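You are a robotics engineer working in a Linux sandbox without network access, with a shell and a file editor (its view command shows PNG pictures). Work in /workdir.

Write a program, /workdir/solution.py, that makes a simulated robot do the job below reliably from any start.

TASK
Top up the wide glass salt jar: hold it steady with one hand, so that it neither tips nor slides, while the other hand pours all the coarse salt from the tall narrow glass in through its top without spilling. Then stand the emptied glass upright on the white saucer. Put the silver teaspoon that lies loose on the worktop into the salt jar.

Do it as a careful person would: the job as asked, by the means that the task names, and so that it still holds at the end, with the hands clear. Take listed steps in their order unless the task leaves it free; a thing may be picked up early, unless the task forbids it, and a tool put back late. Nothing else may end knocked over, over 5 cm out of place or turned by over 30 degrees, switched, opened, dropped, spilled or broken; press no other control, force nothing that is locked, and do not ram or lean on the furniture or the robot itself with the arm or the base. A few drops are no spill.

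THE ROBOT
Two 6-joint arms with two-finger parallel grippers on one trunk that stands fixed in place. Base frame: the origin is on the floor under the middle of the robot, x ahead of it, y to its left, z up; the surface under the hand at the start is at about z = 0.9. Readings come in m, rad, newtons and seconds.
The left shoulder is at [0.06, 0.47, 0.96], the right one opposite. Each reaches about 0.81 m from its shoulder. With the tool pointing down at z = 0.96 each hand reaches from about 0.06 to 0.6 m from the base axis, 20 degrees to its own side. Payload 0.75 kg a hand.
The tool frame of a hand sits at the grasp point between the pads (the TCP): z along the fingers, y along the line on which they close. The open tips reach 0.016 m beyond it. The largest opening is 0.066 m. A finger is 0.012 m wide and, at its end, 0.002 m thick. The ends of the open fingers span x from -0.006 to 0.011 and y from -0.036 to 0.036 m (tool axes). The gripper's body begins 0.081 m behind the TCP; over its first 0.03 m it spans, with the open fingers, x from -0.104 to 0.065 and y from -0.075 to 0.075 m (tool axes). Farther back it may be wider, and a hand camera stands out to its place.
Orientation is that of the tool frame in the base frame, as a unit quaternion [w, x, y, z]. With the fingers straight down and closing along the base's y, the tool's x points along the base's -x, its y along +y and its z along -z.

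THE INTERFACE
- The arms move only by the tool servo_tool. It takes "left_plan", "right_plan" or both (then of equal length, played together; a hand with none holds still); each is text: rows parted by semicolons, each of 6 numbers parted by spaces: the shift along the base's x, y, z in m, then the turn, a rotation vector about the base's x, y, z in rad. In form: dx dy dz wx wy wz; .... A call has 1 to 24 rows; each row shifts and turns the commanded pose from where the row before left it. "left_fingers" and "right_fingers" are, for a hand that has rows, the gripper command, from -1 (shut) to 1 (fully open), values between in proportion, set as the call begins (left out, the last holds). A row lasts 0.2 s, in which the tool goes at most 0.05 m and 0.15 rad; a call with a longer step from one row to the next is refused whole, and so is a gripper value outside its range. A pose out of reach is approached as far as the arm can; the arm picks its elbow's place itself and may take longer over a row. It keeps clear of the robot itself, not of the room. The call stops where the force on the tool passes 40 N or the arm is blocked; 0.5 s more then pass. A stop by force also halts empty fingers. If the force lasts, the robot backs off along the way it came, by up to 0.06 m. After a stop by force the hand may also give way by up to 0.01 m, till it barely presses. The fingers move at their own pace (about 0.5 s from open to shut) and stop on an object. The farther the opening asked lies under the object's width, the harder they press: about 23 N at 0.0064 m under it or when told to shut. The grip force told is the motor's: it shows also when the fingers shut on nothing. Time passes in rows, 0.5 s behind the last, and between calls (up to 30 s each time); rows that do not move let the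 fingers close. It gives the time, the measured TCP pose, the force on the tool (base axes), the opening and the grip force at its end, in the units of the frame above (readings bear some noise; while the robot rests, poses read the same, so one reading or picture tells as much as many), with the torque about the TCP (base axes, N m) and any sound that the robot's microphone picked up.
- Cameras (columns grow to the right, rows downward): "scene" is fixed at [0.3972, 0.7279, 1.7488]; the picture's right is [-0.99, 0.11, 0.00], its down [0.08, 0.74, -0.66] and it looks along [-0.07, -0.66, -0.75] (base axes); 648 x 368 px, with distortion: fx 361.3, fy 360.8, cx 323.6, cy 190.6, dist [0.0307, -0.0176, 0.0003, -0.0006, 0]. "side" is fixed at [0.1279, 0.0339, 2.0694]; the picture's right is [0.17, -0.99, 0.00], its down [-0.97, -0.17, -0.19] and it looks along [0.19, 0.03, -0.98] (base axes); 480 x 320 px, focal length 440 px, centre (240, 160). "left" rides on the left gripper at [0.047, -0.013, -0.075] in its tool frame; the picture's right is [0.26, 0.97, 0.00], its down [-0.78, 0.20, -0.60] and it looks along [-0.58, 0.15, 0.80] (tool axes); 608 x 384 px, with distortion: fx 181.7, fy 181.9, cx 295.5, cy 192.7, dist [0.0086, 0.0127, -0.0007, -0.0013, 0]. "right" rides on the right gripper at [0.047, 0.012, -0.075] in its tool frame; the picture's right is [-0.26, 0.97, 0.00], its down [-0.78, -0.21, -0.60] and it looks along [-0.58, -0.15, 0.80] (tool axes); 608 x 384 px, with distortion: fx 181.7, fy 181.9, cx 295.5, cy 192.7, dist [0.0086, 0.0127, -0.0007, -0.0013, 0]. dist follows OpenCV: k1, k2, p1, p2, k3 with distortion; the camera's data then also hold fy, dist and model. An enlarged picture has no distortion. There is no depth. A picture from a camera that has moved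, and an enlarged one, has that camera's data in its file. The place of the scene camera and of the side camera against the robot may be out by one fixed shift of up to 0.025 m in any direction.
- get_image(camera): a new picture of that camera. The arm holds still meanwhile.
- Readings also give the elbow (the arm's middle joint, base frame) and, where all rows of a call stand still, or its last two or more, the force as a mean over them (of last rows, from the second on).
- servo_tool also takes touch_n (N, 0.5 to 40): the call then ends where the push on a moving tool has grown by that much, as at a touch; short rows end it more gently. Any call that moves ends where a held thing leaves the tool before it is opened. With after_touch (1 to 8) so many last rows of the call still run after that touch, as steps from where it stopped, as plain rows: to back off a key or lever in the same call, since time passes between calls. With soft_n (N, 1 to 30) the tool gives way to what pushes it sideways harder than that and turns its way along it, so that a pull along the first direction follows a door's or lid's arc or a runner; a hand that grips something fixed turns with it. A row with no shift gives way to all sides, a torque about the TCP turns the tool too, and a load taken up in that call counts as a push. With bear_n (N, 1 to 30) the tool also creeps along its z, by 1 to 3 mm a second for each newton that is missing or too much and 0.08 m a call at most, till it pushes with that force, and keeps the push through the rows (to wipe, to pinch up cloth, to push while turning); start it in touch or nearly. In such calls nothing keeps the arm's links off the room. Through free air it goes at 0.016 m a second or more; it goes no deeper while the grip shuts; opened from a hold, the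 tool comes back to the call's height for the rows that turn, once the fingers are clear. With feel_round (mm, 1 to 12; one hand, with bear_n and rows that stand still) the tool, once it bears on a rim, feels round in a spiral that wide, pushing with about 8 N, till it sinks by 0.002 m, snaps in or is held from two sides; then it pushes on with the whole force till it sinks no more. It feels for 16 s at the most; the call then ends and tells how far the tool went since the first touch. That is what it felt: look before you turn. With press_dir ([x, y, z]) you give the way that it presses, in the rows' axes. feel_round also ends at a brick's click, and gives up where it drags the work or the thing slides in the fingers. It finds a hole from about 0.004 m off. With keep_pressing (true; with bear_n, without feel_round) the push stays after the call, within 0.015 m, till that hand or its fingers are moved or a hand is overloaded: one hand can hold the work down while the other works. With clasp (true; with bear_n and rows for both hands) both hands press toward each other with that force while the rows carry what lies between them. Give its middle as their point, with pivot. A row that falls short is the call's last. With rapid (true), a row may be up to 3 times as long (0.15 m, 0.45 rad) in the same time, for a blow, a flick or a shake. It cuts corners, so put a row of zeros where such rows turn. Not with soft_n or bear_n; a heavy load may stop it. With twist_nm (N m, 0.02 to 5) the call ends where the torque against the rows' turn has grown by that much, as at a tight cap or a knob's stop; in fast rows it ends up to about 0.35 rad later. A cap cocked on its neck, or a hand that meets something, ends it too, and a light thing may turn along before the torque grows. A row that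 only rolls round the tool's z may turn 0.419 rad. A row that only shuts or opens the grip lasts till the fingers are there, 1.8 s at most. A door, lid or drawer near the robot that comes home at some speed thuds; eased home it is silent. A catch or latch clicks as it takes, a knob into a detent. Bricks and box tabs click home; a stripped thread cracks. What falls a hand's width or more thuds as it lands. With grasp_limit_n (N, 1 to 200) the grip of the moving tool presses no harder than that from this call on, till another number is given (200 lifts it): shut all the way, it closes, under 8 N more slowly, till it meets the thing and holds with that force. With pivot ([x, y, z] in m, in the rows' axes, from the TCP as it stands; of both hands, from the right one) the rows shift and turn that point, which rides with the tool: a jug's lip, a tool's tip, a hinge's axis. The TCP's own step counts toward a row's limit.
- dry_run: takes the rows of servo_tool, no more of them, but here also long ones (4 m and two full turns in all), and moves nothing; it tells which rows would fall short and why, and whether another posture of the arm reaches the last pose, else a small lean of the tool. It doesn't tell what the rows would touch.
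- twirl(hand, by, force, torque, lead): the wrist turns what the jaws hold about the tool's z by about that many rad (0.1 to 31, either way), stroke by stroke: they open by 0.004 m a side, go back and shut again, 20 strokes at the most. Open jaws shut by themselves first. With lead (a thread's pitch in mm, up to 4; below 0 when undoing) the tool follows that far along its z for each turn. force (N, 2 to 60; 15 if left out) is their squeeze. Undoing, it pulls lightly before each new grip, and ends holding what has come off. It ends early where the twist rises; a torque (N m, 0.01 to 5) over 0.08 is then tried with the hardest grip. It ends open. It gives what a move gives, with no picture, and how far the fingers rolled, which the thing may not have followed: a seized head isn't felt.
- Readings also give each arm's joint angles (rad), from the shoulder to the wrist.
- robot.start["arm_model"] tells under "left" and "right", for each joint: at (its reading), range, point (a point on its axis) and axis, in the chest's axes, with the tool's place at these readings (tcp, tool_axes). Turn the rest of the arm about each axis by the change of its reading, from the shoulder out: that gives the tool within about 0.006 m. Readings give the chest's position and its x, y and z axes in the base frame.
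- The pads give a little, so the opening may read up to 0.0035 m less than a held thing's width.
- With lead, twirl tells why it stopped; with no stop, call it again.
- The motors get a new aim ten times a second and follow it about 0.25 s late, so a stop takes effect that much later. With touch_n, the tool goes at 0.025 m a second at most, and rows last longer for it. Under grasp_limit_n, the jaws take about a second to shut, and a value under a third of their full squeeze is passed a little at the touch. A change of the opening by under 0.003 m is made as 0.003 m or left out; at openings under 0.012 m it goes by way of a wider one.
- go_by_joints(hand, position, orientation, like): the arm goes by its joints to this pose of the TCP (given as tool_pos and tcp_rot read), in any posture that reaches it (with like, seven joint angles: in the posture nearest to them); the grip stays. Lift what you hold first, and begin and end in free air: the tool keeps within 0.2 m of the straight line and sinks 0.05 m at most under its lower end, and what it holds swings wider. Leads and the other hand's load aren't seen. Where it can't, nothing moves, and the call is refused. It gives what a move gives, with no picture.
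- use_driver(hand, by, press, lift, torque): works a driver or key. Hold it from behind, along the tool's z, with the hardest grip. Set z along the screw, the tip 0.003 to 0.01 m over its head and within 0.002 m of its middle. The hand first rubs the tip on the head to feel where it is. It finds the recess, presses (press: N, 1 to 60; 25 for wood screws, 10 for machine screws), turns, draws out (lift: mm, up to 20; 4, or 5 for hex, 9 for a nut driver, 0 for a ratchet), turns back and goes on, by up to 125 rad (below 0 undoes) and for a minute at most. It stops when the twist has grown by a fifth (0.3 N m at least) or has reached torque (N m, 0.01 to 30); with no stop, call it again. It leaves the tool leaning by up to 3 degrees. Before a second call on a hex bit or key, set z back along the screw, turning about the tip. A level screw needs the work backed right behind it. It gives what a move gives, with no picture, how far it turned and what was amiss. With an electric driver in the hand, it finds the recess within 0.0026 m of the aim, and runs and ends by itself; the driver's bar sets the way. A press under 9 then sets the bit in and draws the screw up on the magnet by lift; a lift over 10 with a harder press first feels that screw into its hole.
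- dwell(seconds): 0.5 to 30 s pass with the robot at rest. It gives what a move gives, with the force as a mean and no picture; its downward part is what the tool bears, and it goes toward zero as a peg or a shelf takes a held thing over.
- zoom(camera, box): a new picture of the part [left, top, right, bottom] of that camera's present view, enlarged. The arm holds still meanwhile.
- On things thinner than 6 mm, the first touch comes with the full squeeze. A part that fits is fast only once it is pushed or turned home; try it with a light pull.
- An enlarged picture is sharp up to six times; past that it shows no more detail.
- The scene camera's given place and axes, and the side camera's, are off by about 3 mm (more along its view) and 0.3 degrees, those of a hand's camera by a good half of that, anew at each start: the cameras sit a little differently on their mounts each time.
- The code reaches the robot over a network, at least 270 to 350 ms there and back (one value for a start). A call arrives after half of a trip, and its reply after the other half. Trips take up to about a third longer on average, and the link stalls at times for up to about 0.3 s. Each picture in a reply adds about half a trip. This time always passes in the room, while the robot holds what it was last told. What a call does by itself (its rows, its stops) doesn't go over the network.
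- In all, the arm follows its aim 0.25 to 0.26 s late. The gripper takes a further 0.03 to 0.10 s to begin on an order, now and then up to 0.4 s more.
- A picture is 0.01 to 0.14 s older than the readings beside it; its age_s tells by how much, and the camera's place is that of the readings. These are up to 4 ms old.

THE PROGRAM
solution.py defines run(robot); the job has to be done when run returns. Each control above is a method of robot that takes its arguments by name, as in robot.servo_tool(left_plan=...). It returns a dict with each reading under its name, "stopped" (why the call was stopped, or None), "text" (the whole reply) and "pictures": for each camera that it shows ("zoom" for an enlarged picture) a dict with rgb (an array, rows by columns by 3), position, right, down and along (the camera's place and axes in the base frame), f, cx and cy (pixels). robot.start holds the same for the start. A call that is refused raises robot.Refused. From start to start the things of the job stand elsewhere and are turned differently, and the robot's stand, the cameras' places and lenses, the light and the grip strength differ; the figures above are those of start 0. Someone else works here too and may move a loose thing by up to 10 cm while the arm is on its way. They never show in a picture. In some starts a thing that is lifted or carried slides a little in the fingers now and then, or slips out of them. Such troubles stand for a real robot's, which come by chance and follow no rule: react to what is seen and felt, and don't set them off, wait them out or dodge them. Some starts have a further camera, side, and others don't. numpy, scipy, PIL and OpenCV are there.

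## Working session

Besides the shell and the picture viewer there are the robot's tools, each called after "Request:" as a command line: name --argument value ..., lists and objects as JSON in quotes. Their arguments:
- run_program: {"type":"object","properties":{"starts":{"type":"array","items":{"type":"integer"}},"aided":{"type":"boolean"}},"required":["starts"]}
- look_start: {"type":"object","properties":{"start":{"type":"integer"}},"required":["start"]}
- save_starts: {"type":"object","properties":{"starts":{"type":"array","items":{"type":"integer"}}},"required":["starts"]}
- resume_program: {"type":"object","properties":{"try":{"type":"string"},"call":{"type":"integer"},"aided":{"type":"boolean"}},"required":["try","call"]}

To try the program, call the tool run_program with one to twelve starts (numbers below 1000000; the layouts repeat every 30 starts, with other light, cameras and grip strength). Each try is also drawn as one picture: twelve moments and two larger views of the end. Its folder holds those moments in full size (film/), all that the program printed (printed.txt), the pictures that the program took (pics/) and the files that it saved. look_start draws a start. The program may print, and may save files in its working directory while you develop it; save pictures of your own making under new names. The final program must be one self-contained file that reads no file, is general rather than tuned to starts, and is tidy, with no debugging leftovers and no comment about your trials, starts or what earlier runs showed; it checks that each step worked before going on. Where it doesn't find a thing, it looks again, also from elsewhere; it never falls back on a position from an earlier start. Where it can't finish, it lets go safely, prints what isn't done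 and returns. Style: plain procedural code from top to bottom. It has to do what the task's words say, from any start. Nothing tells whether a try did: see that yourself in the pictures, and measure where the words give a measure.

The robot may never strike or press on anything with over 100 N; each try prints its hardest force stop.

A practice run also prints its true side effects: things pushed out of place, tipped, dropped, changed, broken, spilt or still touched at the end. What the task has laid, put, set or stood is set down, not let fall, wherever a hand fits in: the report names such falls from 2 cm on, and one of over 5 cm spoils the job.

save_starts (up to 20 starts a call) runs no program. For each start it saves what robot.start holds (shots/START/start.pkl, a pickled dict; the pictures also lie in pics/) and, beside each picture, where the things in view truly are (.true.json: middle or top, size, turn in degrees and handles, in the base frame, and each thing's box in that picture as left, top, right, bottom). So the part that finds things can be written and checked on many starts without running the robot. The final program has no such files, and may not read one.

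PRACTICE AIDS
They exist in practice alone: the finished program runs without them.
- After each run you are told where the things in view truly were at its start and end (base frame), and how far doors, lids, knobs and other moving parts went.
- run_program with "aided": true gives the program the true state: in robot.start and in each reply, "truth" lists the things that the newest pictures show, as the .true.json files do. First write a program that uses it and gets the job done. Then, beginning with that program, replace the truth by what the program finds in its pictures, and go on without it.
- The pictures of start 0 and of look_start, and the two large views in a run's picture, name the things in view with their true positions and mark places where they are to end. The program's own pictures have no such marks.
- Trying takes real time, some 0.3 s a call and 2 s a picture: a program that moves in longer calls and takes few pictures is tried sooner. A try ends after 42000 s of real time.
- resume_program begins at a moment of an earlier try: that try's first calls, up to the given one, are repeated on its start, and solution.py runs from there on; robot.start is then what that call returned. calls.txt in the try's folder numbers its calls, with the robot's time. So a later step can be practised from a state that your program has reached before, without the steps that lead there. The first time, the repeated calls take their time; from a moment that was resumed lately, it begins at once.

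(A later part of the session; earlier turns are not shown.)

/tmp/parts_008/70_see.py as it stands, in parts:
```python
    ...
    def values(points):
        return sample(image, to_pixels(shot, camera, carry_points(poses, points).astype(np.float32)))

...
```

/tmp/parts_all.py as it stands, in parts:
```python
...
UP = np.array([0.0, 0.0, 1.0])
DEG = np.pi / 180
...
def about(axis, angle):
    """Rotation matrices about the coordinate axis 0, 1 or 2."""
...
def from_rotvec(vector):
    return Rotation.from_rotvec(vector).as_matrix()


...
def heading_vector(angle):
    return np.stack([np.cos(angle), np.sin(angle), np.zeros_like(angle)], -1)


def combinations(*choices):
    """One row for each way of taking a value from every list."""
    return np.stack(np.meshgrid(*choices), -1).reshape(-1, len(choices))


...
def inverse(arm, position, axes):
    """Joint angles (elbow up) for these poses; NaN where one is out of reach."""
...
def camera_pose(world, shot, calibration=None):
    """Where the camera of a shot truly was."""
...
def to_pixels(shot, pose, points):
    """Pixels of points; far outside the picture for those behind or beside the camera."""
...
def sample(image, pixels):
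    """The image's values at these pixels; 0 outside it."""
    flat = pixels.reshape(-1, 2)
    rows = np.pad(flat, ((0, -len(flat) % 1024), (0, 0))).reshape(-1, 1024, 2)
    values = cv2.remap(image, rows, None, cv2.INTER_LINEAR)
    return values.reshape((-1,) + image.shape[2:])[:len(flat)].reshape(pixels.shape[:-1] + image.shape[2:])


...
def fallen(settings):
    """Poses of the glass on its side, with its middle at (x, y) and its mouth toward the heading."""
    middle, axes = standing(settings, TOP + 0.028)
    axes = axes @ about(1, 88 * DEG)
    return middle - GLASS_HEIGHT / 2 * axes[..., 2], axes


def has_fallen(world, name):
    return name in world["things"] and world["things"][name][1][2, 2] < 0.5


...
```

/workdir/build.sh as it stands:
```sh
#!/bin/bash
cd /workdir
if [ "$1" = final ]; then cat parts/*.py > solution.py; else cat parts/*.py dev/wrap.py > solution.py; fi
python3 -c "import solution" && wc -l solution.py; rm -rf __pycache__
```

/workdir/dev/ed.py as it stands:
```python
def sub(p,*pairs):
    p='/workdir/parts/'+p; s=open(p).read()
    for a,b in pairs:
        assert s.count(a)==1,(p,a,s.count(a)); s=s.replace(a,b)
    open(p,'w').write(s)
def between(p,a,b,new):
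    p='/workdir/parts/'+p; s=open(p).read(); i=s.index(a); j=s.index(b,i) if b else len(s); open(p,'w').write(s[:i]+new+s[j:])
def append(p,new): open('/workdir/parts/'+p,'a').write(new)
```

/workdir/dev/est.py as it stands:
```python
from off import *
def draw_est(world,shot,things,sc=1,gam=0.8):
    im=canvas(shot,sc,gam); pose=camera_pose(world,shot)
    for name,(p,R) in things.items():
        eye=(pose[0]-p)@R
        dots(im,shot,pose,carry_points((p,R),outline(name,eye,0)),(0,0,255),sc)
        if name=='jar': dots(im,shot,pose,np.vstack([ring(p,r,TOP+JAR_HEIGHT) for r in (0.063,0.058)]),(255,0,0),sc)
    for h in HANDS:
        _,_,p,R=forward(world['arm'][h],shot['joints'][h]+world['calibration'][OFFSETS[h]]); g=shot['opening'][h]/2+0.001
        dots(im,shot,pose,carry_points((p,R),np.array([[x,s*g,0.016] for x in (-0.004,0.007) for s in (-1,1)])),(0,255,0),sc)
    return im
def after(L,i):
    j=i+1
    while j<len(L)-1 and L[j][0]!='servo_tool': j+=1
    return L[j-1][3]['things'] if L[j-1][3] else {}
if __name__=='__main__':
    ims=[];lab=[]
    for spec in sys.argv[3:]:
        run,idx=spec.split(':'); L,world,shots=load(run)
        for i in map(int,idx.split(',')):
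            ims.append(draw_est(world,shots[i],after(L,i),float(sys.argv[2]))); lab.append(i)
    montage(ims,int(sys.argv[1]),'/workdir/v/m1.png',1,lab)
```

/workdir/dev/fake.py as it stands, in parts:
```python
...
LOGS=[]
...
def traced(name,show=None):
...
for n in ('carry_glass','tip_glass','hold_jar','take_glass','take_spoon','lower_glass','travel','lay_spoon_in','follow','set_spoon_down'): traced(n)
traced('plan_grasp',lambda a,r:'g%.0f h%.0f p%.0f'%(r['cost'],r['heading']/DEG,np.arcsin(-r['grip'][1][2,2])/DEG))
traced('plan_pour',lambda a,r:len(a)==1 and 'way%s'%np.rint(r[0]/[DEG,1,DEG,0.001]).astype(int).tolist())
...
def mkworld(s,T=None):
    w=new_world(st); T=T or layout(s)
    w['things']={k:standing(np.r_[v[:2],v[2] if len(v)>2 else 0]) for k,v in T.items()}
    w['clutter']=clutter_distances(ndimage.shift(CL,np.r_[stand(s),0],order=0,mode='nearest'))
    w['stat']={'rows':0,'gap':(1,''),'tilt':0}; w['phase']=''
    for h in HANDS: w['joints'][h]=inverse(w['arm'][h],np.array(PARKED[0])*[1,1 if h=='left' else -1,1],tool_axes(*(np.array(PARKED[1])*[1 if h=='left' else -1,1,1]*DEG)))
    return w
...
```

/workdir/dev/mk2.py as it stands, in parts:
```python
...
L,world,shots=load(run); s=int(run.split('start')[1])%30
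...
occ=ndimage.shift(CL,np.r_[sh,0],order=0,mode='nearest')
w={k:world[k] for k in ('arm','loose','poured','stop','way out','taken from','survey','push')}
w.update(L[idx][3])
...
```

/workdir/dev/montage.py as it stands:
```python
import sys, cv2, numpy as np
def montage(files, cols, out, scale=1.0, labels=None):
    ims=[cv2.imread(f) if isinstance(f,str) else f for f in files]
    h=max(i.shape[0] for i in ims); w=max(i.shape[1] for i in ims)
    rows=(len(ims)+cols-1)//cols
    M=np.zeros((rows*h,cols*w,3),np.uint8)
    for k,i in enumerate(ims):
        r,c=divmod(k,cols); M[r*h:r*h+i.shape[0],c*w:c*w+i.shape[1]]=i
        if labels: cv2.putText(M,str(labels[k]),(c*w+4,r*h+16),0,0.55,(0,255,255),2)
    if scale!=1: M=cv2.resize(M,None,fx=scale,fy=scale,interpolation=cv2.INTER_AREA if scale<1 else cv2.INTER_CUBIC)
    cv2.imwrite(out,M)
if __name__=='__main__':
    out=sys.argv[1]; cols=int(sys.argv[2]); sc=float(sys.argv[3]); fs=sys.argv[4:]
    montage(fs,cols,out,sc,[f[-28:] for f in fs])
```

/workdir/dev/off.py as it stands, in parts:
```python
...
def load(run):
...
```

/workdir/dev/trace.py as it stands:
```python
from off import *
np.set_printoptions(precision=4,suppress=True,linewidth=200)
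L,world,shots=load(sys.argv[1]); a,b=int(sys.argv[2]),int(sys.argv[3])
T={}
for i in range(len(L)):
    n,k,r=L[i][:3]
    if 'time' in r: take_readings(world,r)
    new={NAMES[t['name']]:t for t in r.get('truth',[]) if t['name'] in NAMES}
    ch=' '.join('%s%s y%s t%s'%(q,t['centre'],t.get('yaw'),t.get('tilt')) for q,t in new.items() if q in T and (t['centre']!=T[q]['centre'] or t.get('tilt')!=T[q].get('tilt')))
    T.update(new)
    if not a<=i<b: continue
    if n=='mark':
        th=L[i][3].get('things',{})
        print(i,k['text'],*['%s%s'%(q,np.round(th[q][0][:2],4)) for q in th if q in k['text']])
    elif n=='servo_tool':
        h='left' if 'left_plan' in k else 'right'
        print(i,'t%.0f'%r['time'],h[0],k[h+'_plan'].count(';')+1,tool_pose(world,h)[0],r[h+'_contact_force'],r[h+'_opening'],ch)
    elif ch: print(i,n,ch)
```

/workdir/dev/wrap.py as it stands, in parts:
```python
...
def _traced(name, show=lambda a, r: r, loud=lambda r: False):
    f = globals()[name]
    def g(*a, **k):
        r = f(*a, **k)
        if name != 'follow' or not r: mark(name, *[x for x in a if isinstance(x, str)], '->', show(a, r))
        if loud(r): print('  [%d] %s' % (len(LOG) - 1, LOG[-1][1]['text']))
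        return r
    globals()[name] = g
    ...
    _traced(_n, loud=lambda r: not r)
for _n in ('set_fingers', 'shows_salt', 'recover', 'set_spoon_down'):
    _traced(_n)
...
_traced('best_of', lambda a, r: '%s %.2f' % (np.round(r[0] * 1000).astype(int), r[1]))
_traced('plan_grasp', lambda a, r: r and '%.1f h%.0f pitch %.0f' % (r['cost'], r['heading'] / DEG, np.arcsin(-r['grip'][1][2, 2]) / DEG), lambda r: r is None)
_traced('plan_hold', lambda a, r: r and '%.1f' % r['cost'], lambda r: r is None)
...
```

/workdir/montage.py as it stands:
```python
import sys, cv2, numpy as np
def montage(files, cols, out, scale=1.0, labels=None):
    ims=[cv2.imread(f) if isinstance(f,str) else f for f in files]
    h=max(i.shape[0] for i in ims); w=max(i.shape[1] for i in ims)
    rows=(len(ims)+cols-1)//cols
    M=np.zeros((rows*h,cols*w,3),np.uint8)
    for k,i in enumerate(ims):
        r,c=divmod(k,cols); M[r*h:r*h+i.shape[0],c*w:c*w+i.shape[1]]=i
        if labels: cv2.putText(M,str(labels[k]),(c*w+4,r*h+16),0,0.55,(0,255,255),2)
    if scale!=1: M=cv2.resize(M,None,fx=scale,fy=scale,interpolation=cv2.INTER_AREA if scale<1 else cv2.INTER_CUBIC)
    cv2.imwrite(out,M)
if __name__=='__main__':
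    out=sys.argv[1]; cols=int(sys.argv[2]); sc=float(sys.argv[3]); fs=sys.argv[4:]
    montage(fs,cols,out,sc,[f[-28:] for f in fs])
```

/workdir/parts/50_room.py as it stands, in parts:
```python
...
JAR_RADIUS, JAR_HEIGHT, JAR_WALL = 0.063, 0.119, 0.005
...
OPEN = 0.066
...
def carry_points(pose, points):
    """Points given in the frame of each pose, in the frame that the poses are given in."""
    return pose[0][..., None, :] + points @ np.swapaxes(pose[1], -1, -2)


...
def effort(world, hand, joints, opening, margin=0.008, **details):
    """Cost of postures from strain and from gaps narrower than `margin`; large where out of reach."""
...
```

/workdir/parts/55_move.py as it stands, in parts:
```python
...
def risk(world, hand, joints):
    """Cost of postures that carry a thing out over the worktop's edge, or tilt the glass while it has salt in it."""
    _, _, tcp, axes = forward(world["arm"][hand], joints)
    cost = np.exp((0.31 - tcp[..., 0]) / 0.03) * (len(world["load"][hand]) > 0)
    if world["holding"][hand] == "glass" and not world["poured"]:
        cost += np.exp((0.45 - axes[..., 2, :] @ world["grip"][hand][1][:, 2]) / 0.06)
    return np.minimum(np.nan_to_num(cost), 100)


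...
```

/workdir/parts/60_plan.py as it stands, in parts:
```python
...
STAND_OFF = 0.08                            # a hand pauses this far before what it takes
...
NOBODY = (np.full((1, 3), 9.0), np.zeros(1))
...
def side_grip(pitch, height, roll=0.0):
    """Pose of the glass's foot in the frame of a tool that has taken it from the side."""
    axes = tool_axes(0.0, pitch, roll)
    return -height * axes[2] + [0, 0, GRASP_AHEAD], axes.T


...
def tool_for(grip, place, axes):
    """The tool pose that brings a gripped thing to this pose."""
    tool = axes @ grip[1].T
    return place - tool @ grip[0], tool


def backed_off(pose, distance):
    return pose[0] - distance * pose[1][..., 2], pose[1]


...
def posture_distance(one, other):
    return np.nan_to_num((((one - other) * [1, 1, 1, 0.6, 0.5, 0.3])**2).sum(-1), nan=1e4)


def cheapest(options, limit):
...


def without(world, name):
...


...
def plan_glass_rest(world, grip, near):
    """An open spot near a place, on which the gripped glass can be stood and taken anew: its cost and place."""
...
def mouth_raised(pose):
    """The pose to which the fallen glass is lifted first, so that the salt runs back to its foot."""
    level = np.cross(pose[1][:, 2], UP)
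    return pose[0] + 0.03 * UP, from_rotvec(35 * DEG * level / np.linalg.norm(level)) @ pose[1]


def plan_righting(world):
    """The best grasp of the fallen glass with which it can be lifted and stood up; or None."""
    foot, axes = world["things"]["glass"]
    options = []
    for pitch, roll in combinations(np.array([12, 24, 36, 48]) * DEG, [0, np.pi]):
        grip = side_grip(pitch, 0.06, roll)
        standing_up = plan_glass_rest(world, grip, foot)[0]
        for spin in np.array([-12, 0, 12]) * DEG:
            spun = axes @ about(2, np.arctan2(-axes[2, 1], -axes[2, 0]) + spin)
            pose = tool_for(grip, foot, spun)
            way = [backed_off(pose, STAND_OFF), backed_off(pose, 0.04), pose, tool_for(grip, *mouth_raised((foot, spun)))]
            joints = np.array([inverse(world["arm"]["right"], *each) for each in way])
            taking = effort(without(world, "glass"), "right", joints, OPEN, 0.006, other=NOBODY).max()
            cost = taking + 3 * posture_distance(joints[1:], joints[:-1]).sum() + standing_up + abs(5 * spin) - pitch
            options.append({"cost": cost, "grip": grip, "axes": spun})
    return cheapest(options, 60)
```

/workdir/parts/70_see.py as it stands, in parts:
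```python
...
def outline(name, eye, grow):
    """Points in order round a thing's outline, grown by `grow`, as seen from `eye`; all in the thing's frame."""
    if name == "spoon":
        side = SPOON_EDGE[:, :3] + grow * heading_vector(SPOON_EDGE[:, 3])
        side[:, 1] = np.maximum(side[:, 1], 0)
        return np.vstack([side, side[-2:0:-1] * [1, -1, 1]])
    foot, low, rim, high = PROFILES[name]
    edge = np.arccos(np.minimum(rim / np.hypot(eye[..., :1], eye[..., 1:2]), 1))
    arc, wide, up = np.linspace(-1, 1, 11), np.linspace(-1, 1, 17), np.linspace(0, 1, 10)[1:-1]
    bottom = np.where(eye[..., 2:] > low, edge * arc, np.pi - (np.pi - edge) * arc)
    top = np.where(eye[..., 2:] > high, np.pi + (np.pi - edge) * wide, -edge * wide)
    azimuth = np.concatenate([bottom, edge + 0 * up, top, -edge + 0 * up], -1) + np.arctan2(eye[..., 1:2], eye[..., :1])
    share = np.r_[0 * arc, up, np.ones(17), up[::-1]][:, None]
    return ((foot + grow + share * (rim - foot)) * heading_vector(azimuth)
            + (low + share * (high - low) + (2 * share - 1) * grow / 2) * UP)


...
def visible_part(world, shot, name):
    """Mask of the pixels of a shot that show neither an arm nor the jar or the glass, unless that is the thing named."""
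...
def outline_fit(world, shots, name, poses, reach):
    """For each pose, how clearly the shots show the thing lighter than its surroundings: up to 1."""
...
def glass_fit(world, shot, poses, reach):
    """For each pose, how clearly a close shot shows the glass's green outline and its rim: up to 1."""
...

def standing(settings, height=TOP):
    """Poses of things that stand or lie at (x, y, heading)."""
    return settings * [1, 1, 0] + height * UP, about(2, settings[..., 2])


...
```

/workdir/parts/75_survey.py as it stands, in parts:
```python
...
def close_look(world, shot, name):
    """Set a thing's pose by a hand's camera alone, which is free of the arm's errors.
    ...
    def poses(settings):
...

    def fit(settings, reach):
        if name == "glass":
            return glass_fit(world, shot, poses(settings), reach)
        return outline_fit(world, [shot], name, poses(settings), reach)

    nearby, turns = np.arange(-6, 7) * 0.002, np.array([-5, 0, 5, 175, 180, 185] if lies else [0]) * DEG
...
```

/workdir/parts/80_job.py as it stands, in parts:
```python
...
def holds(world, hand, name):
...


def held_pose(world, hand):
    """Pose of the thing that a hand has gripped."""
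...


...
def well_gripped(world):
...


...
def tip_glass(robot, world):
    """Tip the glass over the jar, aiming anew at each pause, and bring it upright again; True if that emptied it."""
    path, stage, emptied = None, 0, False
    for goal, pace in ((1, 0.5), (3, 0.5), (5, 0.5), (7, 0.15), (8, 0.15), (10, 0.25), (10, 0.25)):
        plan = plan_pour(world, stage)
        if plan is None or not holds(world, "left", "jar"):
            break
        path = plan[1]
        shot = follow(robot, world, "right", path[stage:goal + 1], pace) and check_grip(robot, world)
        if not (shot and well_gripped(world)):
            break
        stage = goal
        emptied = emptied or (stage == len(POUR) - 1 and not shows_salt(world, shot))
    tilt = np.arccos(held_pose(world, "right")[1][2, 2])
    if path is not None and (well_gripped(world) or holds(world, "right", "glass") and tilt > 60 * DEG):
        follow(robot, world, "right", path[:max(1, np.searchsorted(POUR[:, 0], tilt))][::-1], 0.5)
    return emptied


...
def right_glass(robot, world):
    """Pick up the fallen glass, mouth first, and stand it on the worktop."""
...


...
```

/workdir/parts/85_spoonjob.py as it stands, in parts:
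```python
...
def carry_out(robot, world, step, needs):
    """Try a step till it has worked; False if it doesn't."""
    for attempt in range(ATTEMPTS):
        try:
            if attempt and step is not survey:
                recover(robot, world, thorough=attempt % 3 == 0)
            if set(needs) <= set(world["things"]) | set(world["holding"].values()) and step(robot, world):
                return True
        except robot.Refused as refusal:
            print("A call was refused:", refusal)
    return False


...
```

```bash
cd /workdir/dev; python3 - <<'E'
from ed import *
sub('55_move.py',('''np.exp((0.31 - tcp[..., 0]) / 0.03) * (len(world["load"][hand]) > 0)''','''np.clip((0.34 - tcp[..., 0]) / 0.04, 0, 1.5) * (len(world["load"][hand]) > 0)'''))
sub('80_job.py',('''    tilt = np.arccos(held_pose(world, "right")[1][2, 2])
    if path is not None and (well_gripped(world) or holds(world, "right", "glass") and tilt > 60 * DEG):
''','''    if path is not None and well_gripped(world):
        tilt = np.arccos(held_pose(world, "right")[1][2, 2])
'''))
sub('85_spoonjob.py',('''            if set(needs) <= set(world["things"]) | set(world["holding"].values()) and step(robot, world):
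''','''            at_hand = set(world["things"]) | set(world["holding"].values())
            if set(needs) <= at_hand and not has_fallen(world, "glass") and step(robot, world):
'''))
E
sed -i "s/,'taken from'//; /taken from/d" mk2.py mktest.py
sed -i "s/r\['heading'\] \/ DEG/heading_of(r['axes']) \/ DEG/; s/'recover', 'set_spoon_down'/'recover', 'set_spoon_down', 'set_glass_down', 'right_glass'/" wrap.py
sed -i "s/r\['heading'\]\/DEG/heading_of(r['axes'])\/DEG/" fake.py
cat >> wrap.py <<'E'
_traced('plan_righting', lambda a, r: r and '%.1f' % r['cost'], lambda r: True)
E
cat > f4.py <<'E'
# offline: righting a fallen glass at random places
from fake import *
import fake
rng=np.random.default_rng(int(sys.argv[1]))
traced('plan_righting',lambda a,r:'R%.0f p%.0f r%.0f s%.0f'%(r['cost'],np.arcsin(-r['grip'][1][2,2])/DEG,r['grip'][1][0,2]>0,np.arcsin(r['axes'][2,1])/DEG))
traced('set_glass_down'); traced('route_to',lambda a,r:a[0]['holding']['right'] and 'J')
for n in range(int(sys.argv[2])):
    s=rng.integers(30); w=mkworld(s); T=w['things']
    while True:
        a,b=[(T['glass'][0],T['jar'][0]),(T['jar'][0],T['saucer'][0])][rng.integers(2)]
        c=a+(b-a)*rng.uniform(0,0.8)+rng.normal(size=3)*0.03; h=rng.uniform(-np.pi,np.pi)
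        pts=c[:2]+np.linspace(-0.06,0.06,5)[:,None]*heading_vector(np.array(h))[:2]
        if np.linalg.norm(pts-T['jar'][0][:2],axis=1).min()>0.097 and np.linalg.norm(pts-T['saucer'][0][:2],axis=1).min()>0.08 and pts[:,0].min()>0.28: break
    T['glass']=fallen(np.r_[c[:2],h]); w['grip']['right']=side_grip(0.4,0.05); LOGS.clear(); t=time.time()
    off.right_glass(Robot,w); m=w['stat']
    ok='glass' in T and not has_fallen(w,'glass')
    print(s,c[:2],'%.0f'%(h/DEG),'jar %.3f'%np.linalg.norm(pts-T['jar'][0][:2],axis=1).min(),'OK' if ok else 'BAD','gap %.0f %s tilt %.0f th %.2f'%(m['gap'][0]*1e3,m['gap'][1],m['tilt'],m.get('theta right',9)),*[x for x in LOGS if x!='set_glass_down!'],ok and T['glass'][0][:2],'%.0fs'%(time.time()-t),flush=True)
E
python3 f4.py 1 20 > /tmp/a.txt 2>&1 & sleep 3; python3 f4.py 2 20 > /tmp/b.txt 2>&1; wait; cat /tmp/a.txt /tmp/b.txt
```

```text
14 [ 0.56 -0.1 ] 14 jar 0.104 BAD gap 1000  tilt 0 th 9.00 plan_righting! take_glass! False 1s
24 [ 0.38 -0.17] -35 jar 0.253 OK gap 34 take_glass tilt 52 th 0.91 R1 p48 r1 s0 [ 0.34 -0.14] 2s
9 [ 0.51 -0.04] 41 jar 0.214 BAD gap 1000  tilt 0 th 9.00 plan_righting! take_glass! False 1s
29 [ 0.35 -0.13] 3 jar 0.233 OK gap 31 lower_glass tilt 52 th 0.67 R4 p24 r0 s0 [ 0.34 -0.1 ] 3s
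20 [0.33 0.  ] 103 jar 0.134 OK gap 10 lower_glass tilt 53 th 0.35 R8 p12 r0 s-12 [ 0.34 -0.02] 2s
26 [ 0.48 -0.1 ] -157 jar 0.220 OK gap 34 take_glass tilt 53 th 0.53 R6 p48 r1 s0 J [ 0.54 -0.08] 5s
19 [ 0.55 -0.22] -0 jar 0.127 BAD gap 1000  tilt 0 th 9.00 plan_righting! take_glass! False 1s
1 [ 0.42 -0.07] -41 jar 0.207 OK gap 16 take_glass tilt 52 th 0.76 R1 p48 r0 s12 [ 0.37 -0.03] 3s
12 [ 0.32 -0.07] -130 jar 0.099 OK gap 14  tilt 53 th 0.86 R5 p36 r1 s0 J [ 0.38 -0.06] 5s
20 [ 0.46 -0.1 ] -84 jar 0.224 OK gap 16 take_glass tilt 53 th 0.59 R3 p48 r0 s0 [ 0.45 -0.04] 2s
2 [ 0.59 -0.14] -2 jar 0.311 BAD gap 1000  tilt 0 th 9.00 plan_righting! take_glass! False 1s
10 [ 0.36 -0.08] -45 jar 0.114 OK gap 11  tilt 52 th 0.96 R3 p48 r0 s0 [ 0.34 -0.1 ] 2s
27 [0.42 0.07] 118 jar 0.103 BAD gap 1000  tilt 0 th 9.00 plan_righting! take_glass! False 1s
18 [ 0.41 -0.13] -53 jar 0.123 OK gap 14  tilt 52 th 0.97 R2 p48 r0 s0 [ 0.34 -0.06] 2s
28 [ 0.49 -0.17] 120 jar 0.104 OK gap 3 take_glass tilt 60 th 0.83 R3 p36 r1 s-12 J [ 0.52 -0.22] 5s
27 [0.4 0. ] 50 jar 0.166 BAD gap 1000  tilt 0 th 9.00 plan_righting! take_glass! False 1s
11 [ 0.49 -0.1 ] 53 jar 0.246 BAD gap 1000  tilt 0 th 9.00 plan_righting! take_glass! False 1s
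29 [ 0.53 -0.1 ] -36 jar 0.148 BAD gap 1000  tilt 0 th 9.00 plan_righting! take_glass! False 1s
3 [ 0.41 -0.01] 5 jar 0.130 BAD gap 1000  tilt 0 th 9.00 plan_righting! take_glass! False 1s
14 [ 0.56 -0.16] 27 jar 0.154 BAD gap 1000  tilt 0 th 9.00 plan_righting! take_glass! False 1s
25 [ 0.47 -0.19] 82 jar 0.213 OK gap 10 lower_glass tilt 53 th 0.86 R4 p12 r0 s-12 [ 0.46 -0.25] 2s
29 [ 0.49 -0.24] -126 jar 0.270 OK gap 25 take_glass tilt 53 th 0.96 R3 p48 r1 s0 [ 0.53 -0.19] 3s
22 [ 0.56 -0.14] 99 jar 0.136 BAD gap 1000  tilt 0 th 9.00 plan_righting! take_glass! False 1s
11 [ 0.51 -0.08] 52 jar 0.245 BAD gap 1000  tilt 0 th 9.00 plan_righting! take_glass! False 1s
13 [ 0.53 -0.18] 141 jar 0.177 OK gap 22 take_glass tilt 55 th 0.70 R2 p48 r1 s-12 J [ 0.58 -0.22] 5s
13 [ 0.36 -0.25] 8 jar 0.256 OK gap 31 lower_glass tilt 53 th 1.10 R3 p24 r0 s0 [ 0.34 -0.26] 2s
1 [ 0.52 -0.19] 143 jar 0.350 OK gap 34 take_glass tilt 55 th 0.58 R2 p48 r1 s0 J [ 0.57 -0.22] 5s
9 [ 0.49 -0.06] 120 jar 0.159 OK gap 2  tilt 52 th 0.26 R10 p12 r0 s-12 [ 0.52 -0.12] 2s
5 [ 0.37 -0.17] 154 jar 0.098 OK gap 4 take_glass tilt 53 th 1.24 R6 p12 r0 s-12 [ 0.42 -0.18] 2s
6 [ 0.44 -0.2 ] -140 jar 0.157 OK gap 28 lower_glass tilt 53 th 0.95 R3 p36 r1 s0 J [ 0.49 -0.16] 5s
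23 [ 0.53 -0.12] -104 jar 0.114 OK gap -10  tilt 53 th 0.48 R44 p48 r0 s12 [ 0.58 -0.1 ] 3s
22 [ 0.48 -0.14] 166 jar 0.177 OK gap 16 take_glass tilt 53 th 0.69 R2 p48 r0 s0 [ 0.54 -0.15] 2s
8 [ 0.53 -0.09] -113 jar 0.244 BAD gap 1000  tilt 0 th 9.00 plan_righting! take_glass! False 1s
2 [ 0.57 -0.06] -161 jar 0.240 BAD gap 1000  tilt 0 th 9.00 plan_righting! take_glass! False 1s
23 [ 0.5  -0.13] 46 jar 0.100 BAD gap 1000  tilt 0 th 9.00 plan_righting! take_glass! False 1s
11 [0.48 0.02] 138 jar 0.102 BAD gap 1000  tilt 0 th 9.00 plan_righting! take_glass! False 1s
15 [ 0.49 -0.19] -78 jar 0.131 OK gap 34 take_glass tilt 55 th 0.81 R2 p48 r1 s0 J [ 0.46 -0.14] 6s
7 [ 0.59 -0.13] -78 jar 0.161 BAD gap 1000  tilt 0 th 9.00 plan_righting! take_glass! False 1s
6 [ 0.52 -0.14] -160 jar 0.136 OK gap 20  tilt 53 th 0.44 R7 p48 r1 s0 J [ 0.58 -0.12] 5s
9 [ 0.53 -0.02] -71 jar 0.178 BAD gap 1000  tilt 0 th 9.00 plan_righting! take_glass! False 1s
```

```bash
cd /workdir/dev; python3 - <<'E'
from ed import *
between('60_plan.py','def plan_righting',None,'''def plan_righting(world):
    """The best grasp of the fallen glass with which it can be lifted and stood up; or None."""
    foot, axes = world["things"]["glass"]
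    spun = axes @ about(2, np.arctan2(-axes[2, 1], -axes[2, 0]) + np.arange(-4, 5) * 8 * DEG)
    options = []
    for pitch, roll, height in combinations(np.arange(0, 57, 8) * DEG, [0, np.pi], [0.06, 0.075]):
        grip = side_grip(pitch, height, roll)
        pose, lifted = tool_for(grip, foot, spun), tool_for(grip, *mouth_raised((foot, spun)))
        joints = np.array([inverse(world["arm"]["right"], *each)
                           for each in (backed_off(pose, STAND_OFF), backed_off(pose, 0.04), pose, lifted)])
        cost = effort(without(world, "glass"), "right", joints, OPEN, other=NOBODY).max(0)
        cost += 3 * posture_distance(joints[1:], joints[:-1]).sum(0) + 5 * spun[:, 2, 1]**2 + 5 * (pitch - 0.5)**2
        if cost.min() < 40:
            options.append({"cost": cost.min() + 100 * (height - 0.06) + plan_glass_rest(world, grip, foot)[0],
                            "grip": grip, "axes": spun[cost.argmin()]})
    return cheapest(options, 45)
''')
sub('60_plan.py',('''    level = np.cross(pose[1][:, 2], UP)
    return pose[0] + 0.03 * UP, from_rotvec(35 * DEG * level / np.linalg.norm(level)) @ pose[1]
''','''    return pose[0] + 0.03 * UP, from_rotvec(35 * DEG * np.cross(pose[1][..., 2], UP)) @ pose[1]
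'''))
E
python3 f4.py 1 20 > /tmp/a.txt 2>&1 & sleep 3; python3 f4.py 2 20 > /tmp/b.txt 2>&1; wait; cat /tmp/a.txt /tmp/b.txt | sed 's/gap 1000.*False//'
```

```text
14 [ 0.56 -0.1 ] 14 jar 0.104 BAD  0s
24 [ 0.38 -0.17] -35 jar 0.253 OK gap 45 lower_glass tilt 52 th 1.00 R2 p32 r0 s0 [ 0.34 -0.14] 5s
9 [ 0.51 -0.04] 41 jar 0.214 BAD  0s
29 [ 0.35 -0.13] 3 jar 0.233 OK gap 31 lower_glass tilt 52 th 0.67 R5 p24 r0 s0 [ 0.34 -0.1 ] 5s
20 [0.33 0.  ] 103 jar 0.134 OK gap 19 lower_glass tilt 53 th 0.56 R7 p8 r0 s-16 [ 0.34 -0.02] 4s
26 [ 0.48 -0.1 ] -157 jar 0.220 OK gap 20 take_glass tilt 53 th 0.70 R7 p56 r1 s8 J [ 0.54 -0.08] 6s
19 [ 0.55 -0.22] -0 jar 0.127 OK gap 6  tilt 53 th 0.60 R9 p-0 r0 s16 [ 0.49 -0.22] 2s
1 [ 0.42 -0.07] -41 jar 0.207 OK gap 40  tilt 52 th 0.74 R1 p32 r0 s8 [ 0.37 -0.03] 7s
12 [ 0.32 -0.07] -130 jar 0.099 OK gap 14  tilt 53 th 0.96 R6 p40 r1 s0 J [ 0.38 -0.06] 8s
20 [ 0.46 -0.1 ] -84 jar 0.224 OK gap 16 take_glass tilt 52 th 0.74 R4 p48 r0 s8 [ 0.45 -0.04] 6s
2 [ 0.59 -0.14] -2 jar 0.311 OK gap 6  tilt 53 th 0.38 R22 p-0 r0 s32 [ 0.53 -0.14] 2s
10 [ 0.36 -0.08] -45 jar 0.114 OK gap 13  tilt 53 th 1.07 R4 p40 r0 s8 [ 0.34 -0.1 ] 6s
27 [0.42 0.07] 118 jar 0.103 OK gap 19 lower_glass tilt 53 th 0.40 R18 p8 r0 s-32 [0.45 0.01] 3s
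18 [ 0.41 -0.13] -53 jar 0.123 OK gap 16  tilt 53 th 1.06 R3 p32 r0 s8 [ 0.34 -0.1 ] 5s
28 [ 0.49 -0.17] 120 jar 0.104 OK gap 14 take_glass tilt 65 th 0.98 R3 p32 r1 s-16 J [ 0.52 -0.22] 7s
27 [0.4 0. ] 50 jar 0.166 BAD  0s
11 [ 0.49 -0.1 ] 53 jar 0.246 OK gap 6  tilt 52 th 0.22 R22 p-0 r0 s-32 [ 0.45 -0.14] 2s
29 [ 0.53 -0.1 ] -36 jar 0.148 OK gap 17 lower_glass tilt 52 th 0.36 R5 p16 r0 s16 [ 0.47 -0.06] 5s
3 [ 0.41 -0.01] 5 jar 0.130 OK gap 17 lower_glass tilt 53 th 0.38 R8 p16 r0 s24 [ 0.35 -0.02] 3s
14 [ 0.56 -0.16] 27 jar 0.154 BAD  0s
25 [ 0.47 -0.19] 82 jar 0.213 OK gap 12  tilt 53 th 0.64 R3 p16 r0 s-8 [ 0.46 -0.25] 4s
29 [ 0.49 -0.24] -126 jar 0.270 OK gap 38 lower_glass tilt 53 th 0.88 R4 p40 r1 s0 [ 0.53 -0.19] 6s
22 [ 0.56 -0.14] 99 jar 0.136 OK gap 6  tilt 53 th 0.62 R8 p-0 r0 s-16 [ 0.56 -0.21] 3s
11 [ 0.51 -0.08] 52 jar 0.245 BAD  0s
13 [ 0.53 -0.18] 141 jar 0.177 OK gap 19 take_glass tilt 53 th 0.61 R3 p48 r1 s-8 J [ 0.58 -0.22] 7s
13 [ 0.36 -0.25] 8 jar 0.256 OK gap 31 lower_glass tilt 53 th 1.10 R4 p24 r0 s0 [ 0.34 -0.26] 4s
1 [ 0.52 -0.19] 143 jar 0.350 OK gap 16 take_glass tilt 53 th 0.76 R3 p48 r0 s-8 [ 0.57 -0.22] 6s
9 [ 0.49 -0.06] 120 jar 0.159 OK gap 7 take_glass tilt 52 th 0.48 R4 p16 r0 s-16 [ 0.52 -0.12] 4s
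5 [ 0.37 -0.17] 154 jar 0.098 OK gap 6 take_glass tilt 52 th 0.95 R5 p32 r1 s-16 [ 0.42 -0.18] 4s
6 [ 0.44 -0.2 ] -140 jar 0.157 OK gap 18 lower_glass tilt 53 th 0.86 R4 p32 r1 s0 J [ 0.49 -0.16] 8s
23 [ 0.53 -0.12] -104 jar 0.114 OK gap 9  tilt 53 th 0.45 R12 p56 r1 s-8 J [ 0.58 -0.1 ] 5s
22 [ 0.48 -0.14] 166 jar 0.177 OK gap 16 take_glass tilt 53 th 0.82 R4 p48 r0 s-8 [ 0.54 -0.15] 5s
8 [ 0.53 -0.09] -113 jar 0.244 OK gap 6 carry_glass tilt 53 th 0.48 R10 p56 r1 s16 [ 0.54 -0.06] 2s
2 [ 0.57 -0.06] -161 jar 0.240 BAD  0s
23 [ 0.5  -0.13] 46 jar 0.100 BAD  0s
11 [0.48 0.02] 138 jar 0.102 OK gap 1 take_glass tilt 52 th 0.38 R16 p32 r1 s-32 [ 0.52 -0.02] 4s
15 [ 0.49 -0.19] -78 jar 0.131 OK gap 21 lower_glass tilt 52 th 0.81 R3 p32 r0 s8 [ 0.46 -0.14] 4s
7 [ 0.59 -0.13] -78 jar 0.161 OK gap 14 take_glass tilt 52 th 0.47 R11 p48 r0 s32 [ 0.58 -0.07] 4s
6 [ 0.52 -0.14] -160 jar 0.136 OK gap 18  tilt 54 th 0.72 R7 p56 r1 s8 J [ 0.58 -0.12] 6s
9 [ 0.53 -0.02] -71 jar 0.178 BAD  0s
```

```bash
cd /workdir/dev; python3 trace.py 020_start9 88 125 | cut -c1-150; python3 est.py 2 1 020_start9:103,109; cd ..; ./build.sh
```

```text
91 best_of -> [344  97   0] 0.32
92 close_look jar -> True jar[0.3438 0.0975]
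93 come_to left jar -> True jar[0.3438 0.0975]
94 t159 l 6 [0.3188 0.1482 1.0336] [20.6, -9.7, 2.0] 0.0339 
95 t160 l 4 [0.3198 0.1502 1.0392] [2.1, -2.1, -5.6] 0.0339 
97 best_of -> [344  97   0] 0.38
98 close_look jar -> True jar[0.3443 0.0967]
99 t163 l 7 [0.3091 0.1437 1.0164] [6.4, -3.2, 5.4] 0.0339 
100 t164 l 1 [0.3091 0.1437 1.0164] [-2.6, 2.6, -6.1] 0.0339 
101 t167 l 1 [0.3107 0.1438 1.017 ] [6.3, -3.6, -0.2] 0.0055 jar[0.341, 0.096, 0.959] y109.0 t0
102 set_fingers left -> 0.0055
104 best_of -> [355  83   0] 0.27
105 close_look jar -> False jar[0.3443 0.0967]
106 hold_jar -> False jar[0.3443 0.0967]
107 pour_salt -> False
110 zoom jar[0.341, 0.096, 0.96] y109.0 t0
112 best_of -> [ 480  251 5623] 0.33
113 search spoon -> [0.4804 0.2506 5.6229] 0.33 spoon[0.481 0.252]
114 recover -> None
115 plan_pour -> [112.   1.  13.  14.]
116 t173 r 5 [ 0.5236 -0.0847  0.9582] [0.8, 1.8, -11.7] 0.0522 glass[0.52, -0.083, 0.968] y150.0 t1
117 t175 r 4 [ 0.5249 -0.084   0.9751] [2.0, 1.6, -10.9] 0.0522 glass[0.522, -0.082, 0.985] y149.0 t0
119 best_of -> [-1  1  1 20  3] 0.73
120 t183 r 20 [0.2377 0.0355 0.9853] [-7.8, -11.6, -1.0] 0.0522 jar[0.341, 0.096, 0.96] y109.0 t1 glass[0.235, 0.037, 0.994] y171.0 t2
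121 get_image glass[0.235, 0.037, 0.995] y171.0 t2
122 best_of -> [-1  0  3 52 20] 0.51
123 carry_glass -> True
124 plan_pour -> [112.   1.  13.  14.]
1683 solution.py
```

View /workdir/v/m1.png

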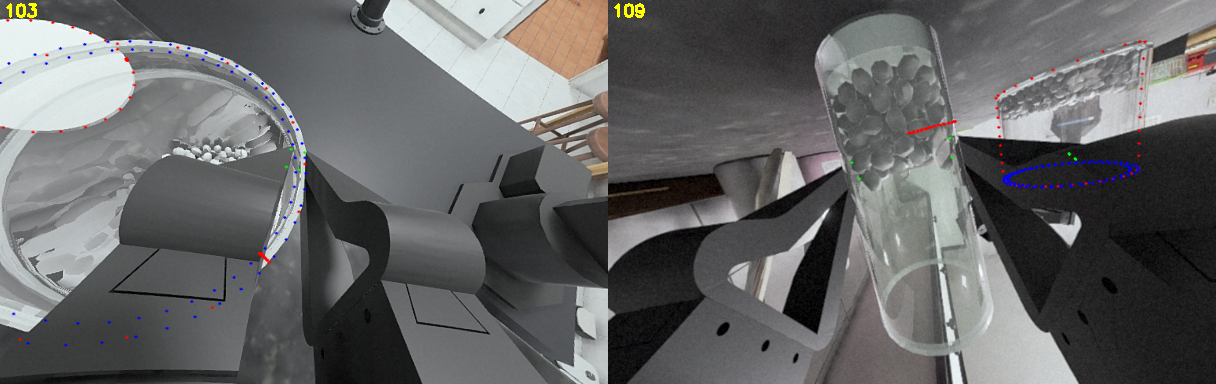

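```bash
cd /workdir/dev; cat > cl.py <<'E'
import pickle,glob,sys
for run in sys.argv[1:]:
    try: L=pickle.load(open(run+'/log.pkl','rb'))
    except Exception: continue
    out={'jar':[],'glass':[],'spoon':[]}
    for a,b in zip(L,L[1:]):
        if b[0]=='mark' and b[1]['text'].startswith('close_look') and a[0]=='mark': out[b[1]['text'].split()[1]].append(a[1]['text'].split()[-1][1:])
    print(run[-11:],' | '.join(k[0]+' '+' '.join(v) for k,v in out.items()))
E
python3 cl.py ../runs/009_* ../runs/015_* ../runs/020_*
```

```text
/009_start1 j .58 .57 .49 | g .66 .70 .78 .58 | s .76 .76
009_start19 j .61 .60 .48 | g .72 .76 .85 .61 | s .62 .64 .09 .10
/009_start2 j  | g  | s 
009_start27 j .59 .59 .55 | g .56 .49 .41 .69 | s .69 .68
/009_start5 j .65 .60 .45 | g .69 .72 .82 .62 | s .76 .14 .76 .74
/015_start0 j .53 .53 .41 | g .56 .66 .76 .60 | s .71 .72
015_start19 j .61 .59 .48 | g .67 .63 .65 .41 | s .64 .63 .61 .62
/015_start2 j .63 .64 .45 | g .65 .54 .58 .53 | s .74 .69
015_start21 j .48 .50 .34 | g .69 .74 .80 .63 | s .71 .69
/015_start4 j .62 .62 .51 | g .74 .72 .78 .64 | s .73 .71
/015_start8 j .50 .52 .41 | g .71 .73 .80 .59 | s .68 .66
020_start10 j .63 .61 .39 | g .62 .66 .78 .58 | s .70 .68
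020_start11 j .52 .46 .31 | g .59 .65 .79 .43 | s .75 .74
020_start12 j .56 .57 .46 | g .65 .69 .76 .23 .25 | s 
020_start14 j .51 .46 .35 | g .75 .82 .78 .55 | s .74 .72
020_start15 j .51 .51 .42 | g .62 .66 .77 .57 | s .68 .22 .66 .67
020_start16 j .63 .62 .45 | g .67 .71 .78 .61 | s .75 .75
/020_start7 j .62 .63 .48 | g .63 .68 .77 .63 | s .75 .73
/020_start9 j .32 .38 .27 | g .64 .67 .75 .51 | s .75 .73
```

```bash
cd /workdir/dev; cat > jv.py <<'E'
from off import *
from est import draw_est
ims=[];lab=[]
for run in sys.argv[1:]:
    L,world,shots=load(run)
    idx=[max(j for j in shots if not isinstance(j,str) and j<i and shots[j]['camera']=='left') for i,e in enumerate(L) if e[0]=='mark' and e[1]['text'].startswith('close_look jar')]
    marks=[i for i,e in enumerate(L) if e[0]=='mark' and e[1]['text'].startswith('close_look jar')]
    for i,m in list(zip(idx,marks))[::2]:
        ims.append(draw_est(world,shots[i],{'jar':L[m][3]['things']['jar']},1,0.9)); lab.append(run[4:]+':%d'%i)
montage(ims,4,'/workdir/v/m1.png',0.8,lab)
E
python3 jv.py 020_start9 020_start11 020_start14 015_start21 020_start10 015_start0
```

```text
(no output)
```

View /workdir/v/m1.png

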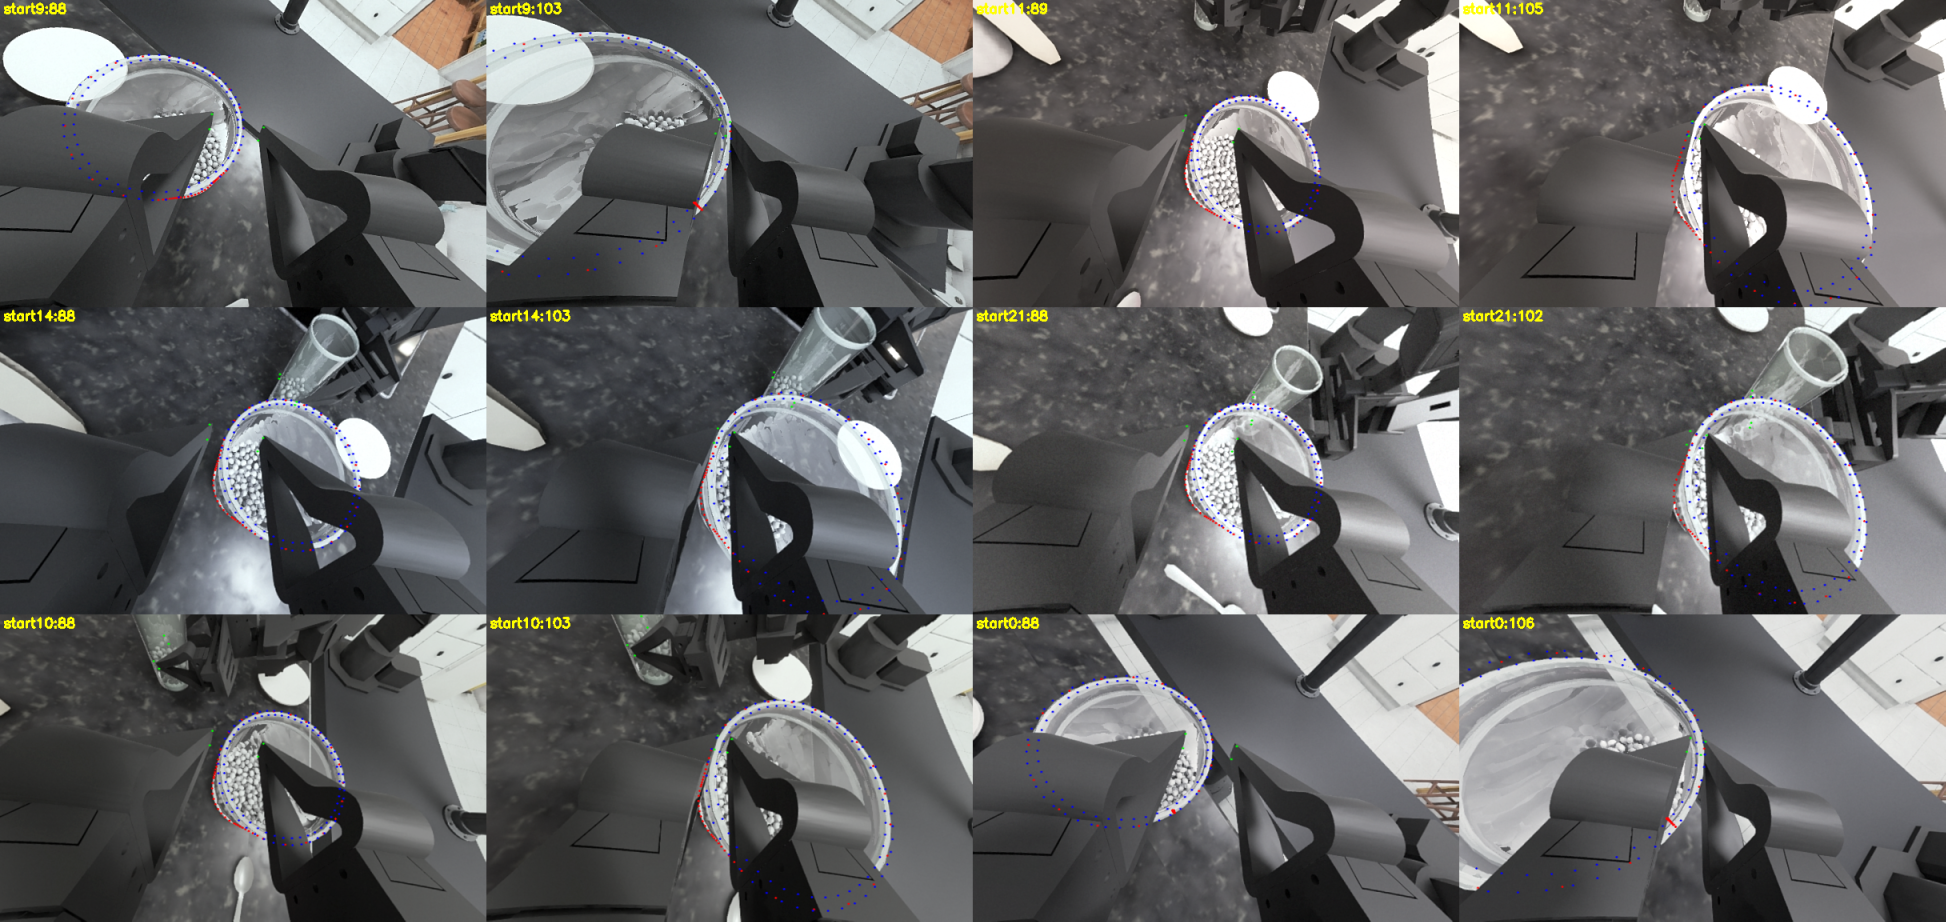

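```bash
cd /workdir/dev; python3 - <<'E'
from ed import *
sub('70_see.py',('''def standing(''','''def rim_fit(world, shot, poses, reach):
    """For each pose, how clearly a close shot shows the jar's rim as a light ring: up to 1."""
    camera, visible = camera_pose(world, shot), visible_part(world, shot, "jar")
    light = cv2.GaussianBlur(shot["light"], (0, 0), 4 * reach * shot["focal"][0])
    circle, middle = heading_vector(np.arange(72) * 5 * DEG), JAR_RADIUS - JAR_WALL / 2
    inside, on, outside = (to_pixels(shot, camera, carry_points(poses, radius * circle + 0.118 * UP))
                           for radius in middle + np.array([-1, 0, 1]) * (JAR_WALL / 2 + max(reach, 0.0015)))
    weight = sample(visible, inside) * sample(visible, outside)
    inside, on, outside = (sample(light, pixels) for pixels in (inside, on, outside))
    ridge = 0.6 * np.tanh((on - outside) / 0.3) + 0.4 * np.tanh((on - inside) / 0.15)
    return (weight * ridge).sum(-1) / (weight.sum(-1) + 8)


def standing('''))
sub('75_survey.py',('''        if name == "glass":
            return glass_fit(world, shot, poses(settings), reach)
        return outline_fit(world, [shot], name, poses(settings), reach)
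''','''        if name == "spoon":
            return outline_fit(world, [shot], name, poses(settings), reach)
        return (glass_fit if name == "glass" else rim_fit)(world, shot, poses(settings), reach)
'''))
E
cat > jr.py <<'E'
from off import *
import off
_b=best_of; last=[]
def bo(*a):
    r=_b(*a); last[:]=r; return r
off.best_of=bo
for run in sys.argv[1:]:
    L,world,shots=load(run); out=[]
    for m,e in enumerate(L):
        if e[0]=='mark' and e[1]['text'].startswith('close_look jar'):
            i=max(j for j in shots if not isinstance(j,str) and j<m and shots[j]['camera']=='left'); s=shots[i]
            world['things']=dict(L[m-1][3]['things']); old=e[3]['things']['jar'][0]; pose=world['things']['jar']
            close_look(world,s,'jar'); sc=last[1]; p=world['things']['jar'][0]; wrong=0
            for a in range(6):
                world['things']['jar']=pose[0]+0.035*heading_vector(np.array(a*np.pi/3)),pose[1]; close_look(world,s,'jar'); wrong=max(wrong,last[1])
            out.append('%.2f/%.2f d%s t%s'%(sc,wrong,np.rint(1e3*(p-old)[:2]).astype(int),np.rint(1e3*(p-s['truth']['jar']['centre'])[:2]).astype(int)))
    print(run[-7:],' | '.join(out),flush=True)
E
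python3 jr.py $(cd ../runs; ls -d 015_* 009_*) > /tmp/a.txt & sleep 3; python3 jr.py $(cd ../runs; ls -d 020_*) > /tmp/b.txt; wait; cat /tmp/a.txt /tmp/b.txt
```

```text
_start1 0.72/0.23 d[-1  0] t[ 6 -1] | 0.66/0.25 d[ 0 -1] t[ 7 -2] | 0.67/0.29 d[0 2] t[ 5 -1]
start19 0.71/0.17 d[ 0 -1] t[ 2 -1] | 0.66/0.16 d[ 0 -1] t[ 2 -1] | 0.58/0.31 d[-1  2] t[2 1]
_start2 
start27 0.76/0.14 d[-1  0] t[-5  1] | 0.75/0.13 d[1 0] t[-4  1] | 0.75/0.17 d[0 0] t[-4  1]
_start5 0.78/0.20 d[ 0 -1] t[ 4 -1] | 0.69/0.14 d[-1 -2] t[ 5 -1] | 0.68/0.30 d[0 1] t[ 4 -2]
_start0 0.61/0.17 d[-1  0] t[ 3 -4] | 0.59/0.24 d[-1  1] t[ 4 -3] | 0.59/0.30 d[0 4] t[ 3 -2]
start19 0.71/0.21 d[ 0 -1] t[2 0] | 0.66/0.23 d[ 0 -1] t[ 3 -1] | 0.58/0.30 d[-1  3] t[2 1]
_start2 0.76/0.15 d[-1  0] t[3 4] | 0.76/0.17 d[-1 -1] t[3 3] | 0.61/0.26 d[2 0] t[2 3]
start21 0.59/0.37 d[-2 -2] t[-6  0] | 0.58/0.21 d[-2 -2] t[-7  1] | 0.55/0.21 d[0 1] t[-8  1]
_start4 0.71/0.18 d[-1  0] t[ 1 -1] | 0.75/0.34 d[-1  0] t[ 2 -1] | 0.69/0.27 d[0 0] t[ 1 -1]
_start8 0.70/0.16 d[-1  0] t[-5 -3] | 0.68/0.21 d[-1 -1] t[-5 -4] | 0.74/0.27 d[3 3] t[-5 -3]
start10 0.76/0.18 d[-2  0] t[ 0 -1] | 0.72/0.16 d[ 0 -1] t[ 1 -2] | 0.67/0.25 d[-2 -1] t[-1 -1]
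start11 0.67/0.24 d[-1  0] t[0 5] | 0.56/0.21 d[ 0 -2] t[0 4] | 0.46/0.21 d[-1 -1] t[-1  4]
start12 0.70/0.17 d[-2 -1] t[3 3] | 0.74/0.16 d[-2  0] t[2 4] | 0.71/0.17 d[0 0] t[1 3]
start14 0.56/0.22 d[0 0] t[7 6] | 0.53/0.22 d[-1  0] t[6 6] | 0.46/0.23 d[0 2] t[5 5]
start15 0.62/0.27 d[-2 -2] t[-3  1] | 0.63/0.18 d[-2 -2] t[-4  1] | 0.61/0.16 d[ 0 -1] t[-5 -1]
start16 0.71/0.13 d[-1  0] t[-6  1] | 0.76/0.24 d[0 0] t[-5  0] | 0.73/0.19 d[0 0] t[-6  0]
_start7 0.68/0.21 d[-2 -1] t[-1  2] | 0.71/0.23 d[-1 -1] t[-1  2] | 0.72/0.24 d[-1  0] t[-1  3]
_start9 0.57/0.18 d[-1  0] t[-1  1] | 0.50/0.18 d[-1  1] t[-1  1] | 0.53/0.23 d[-3 -1] t[0 0]
```

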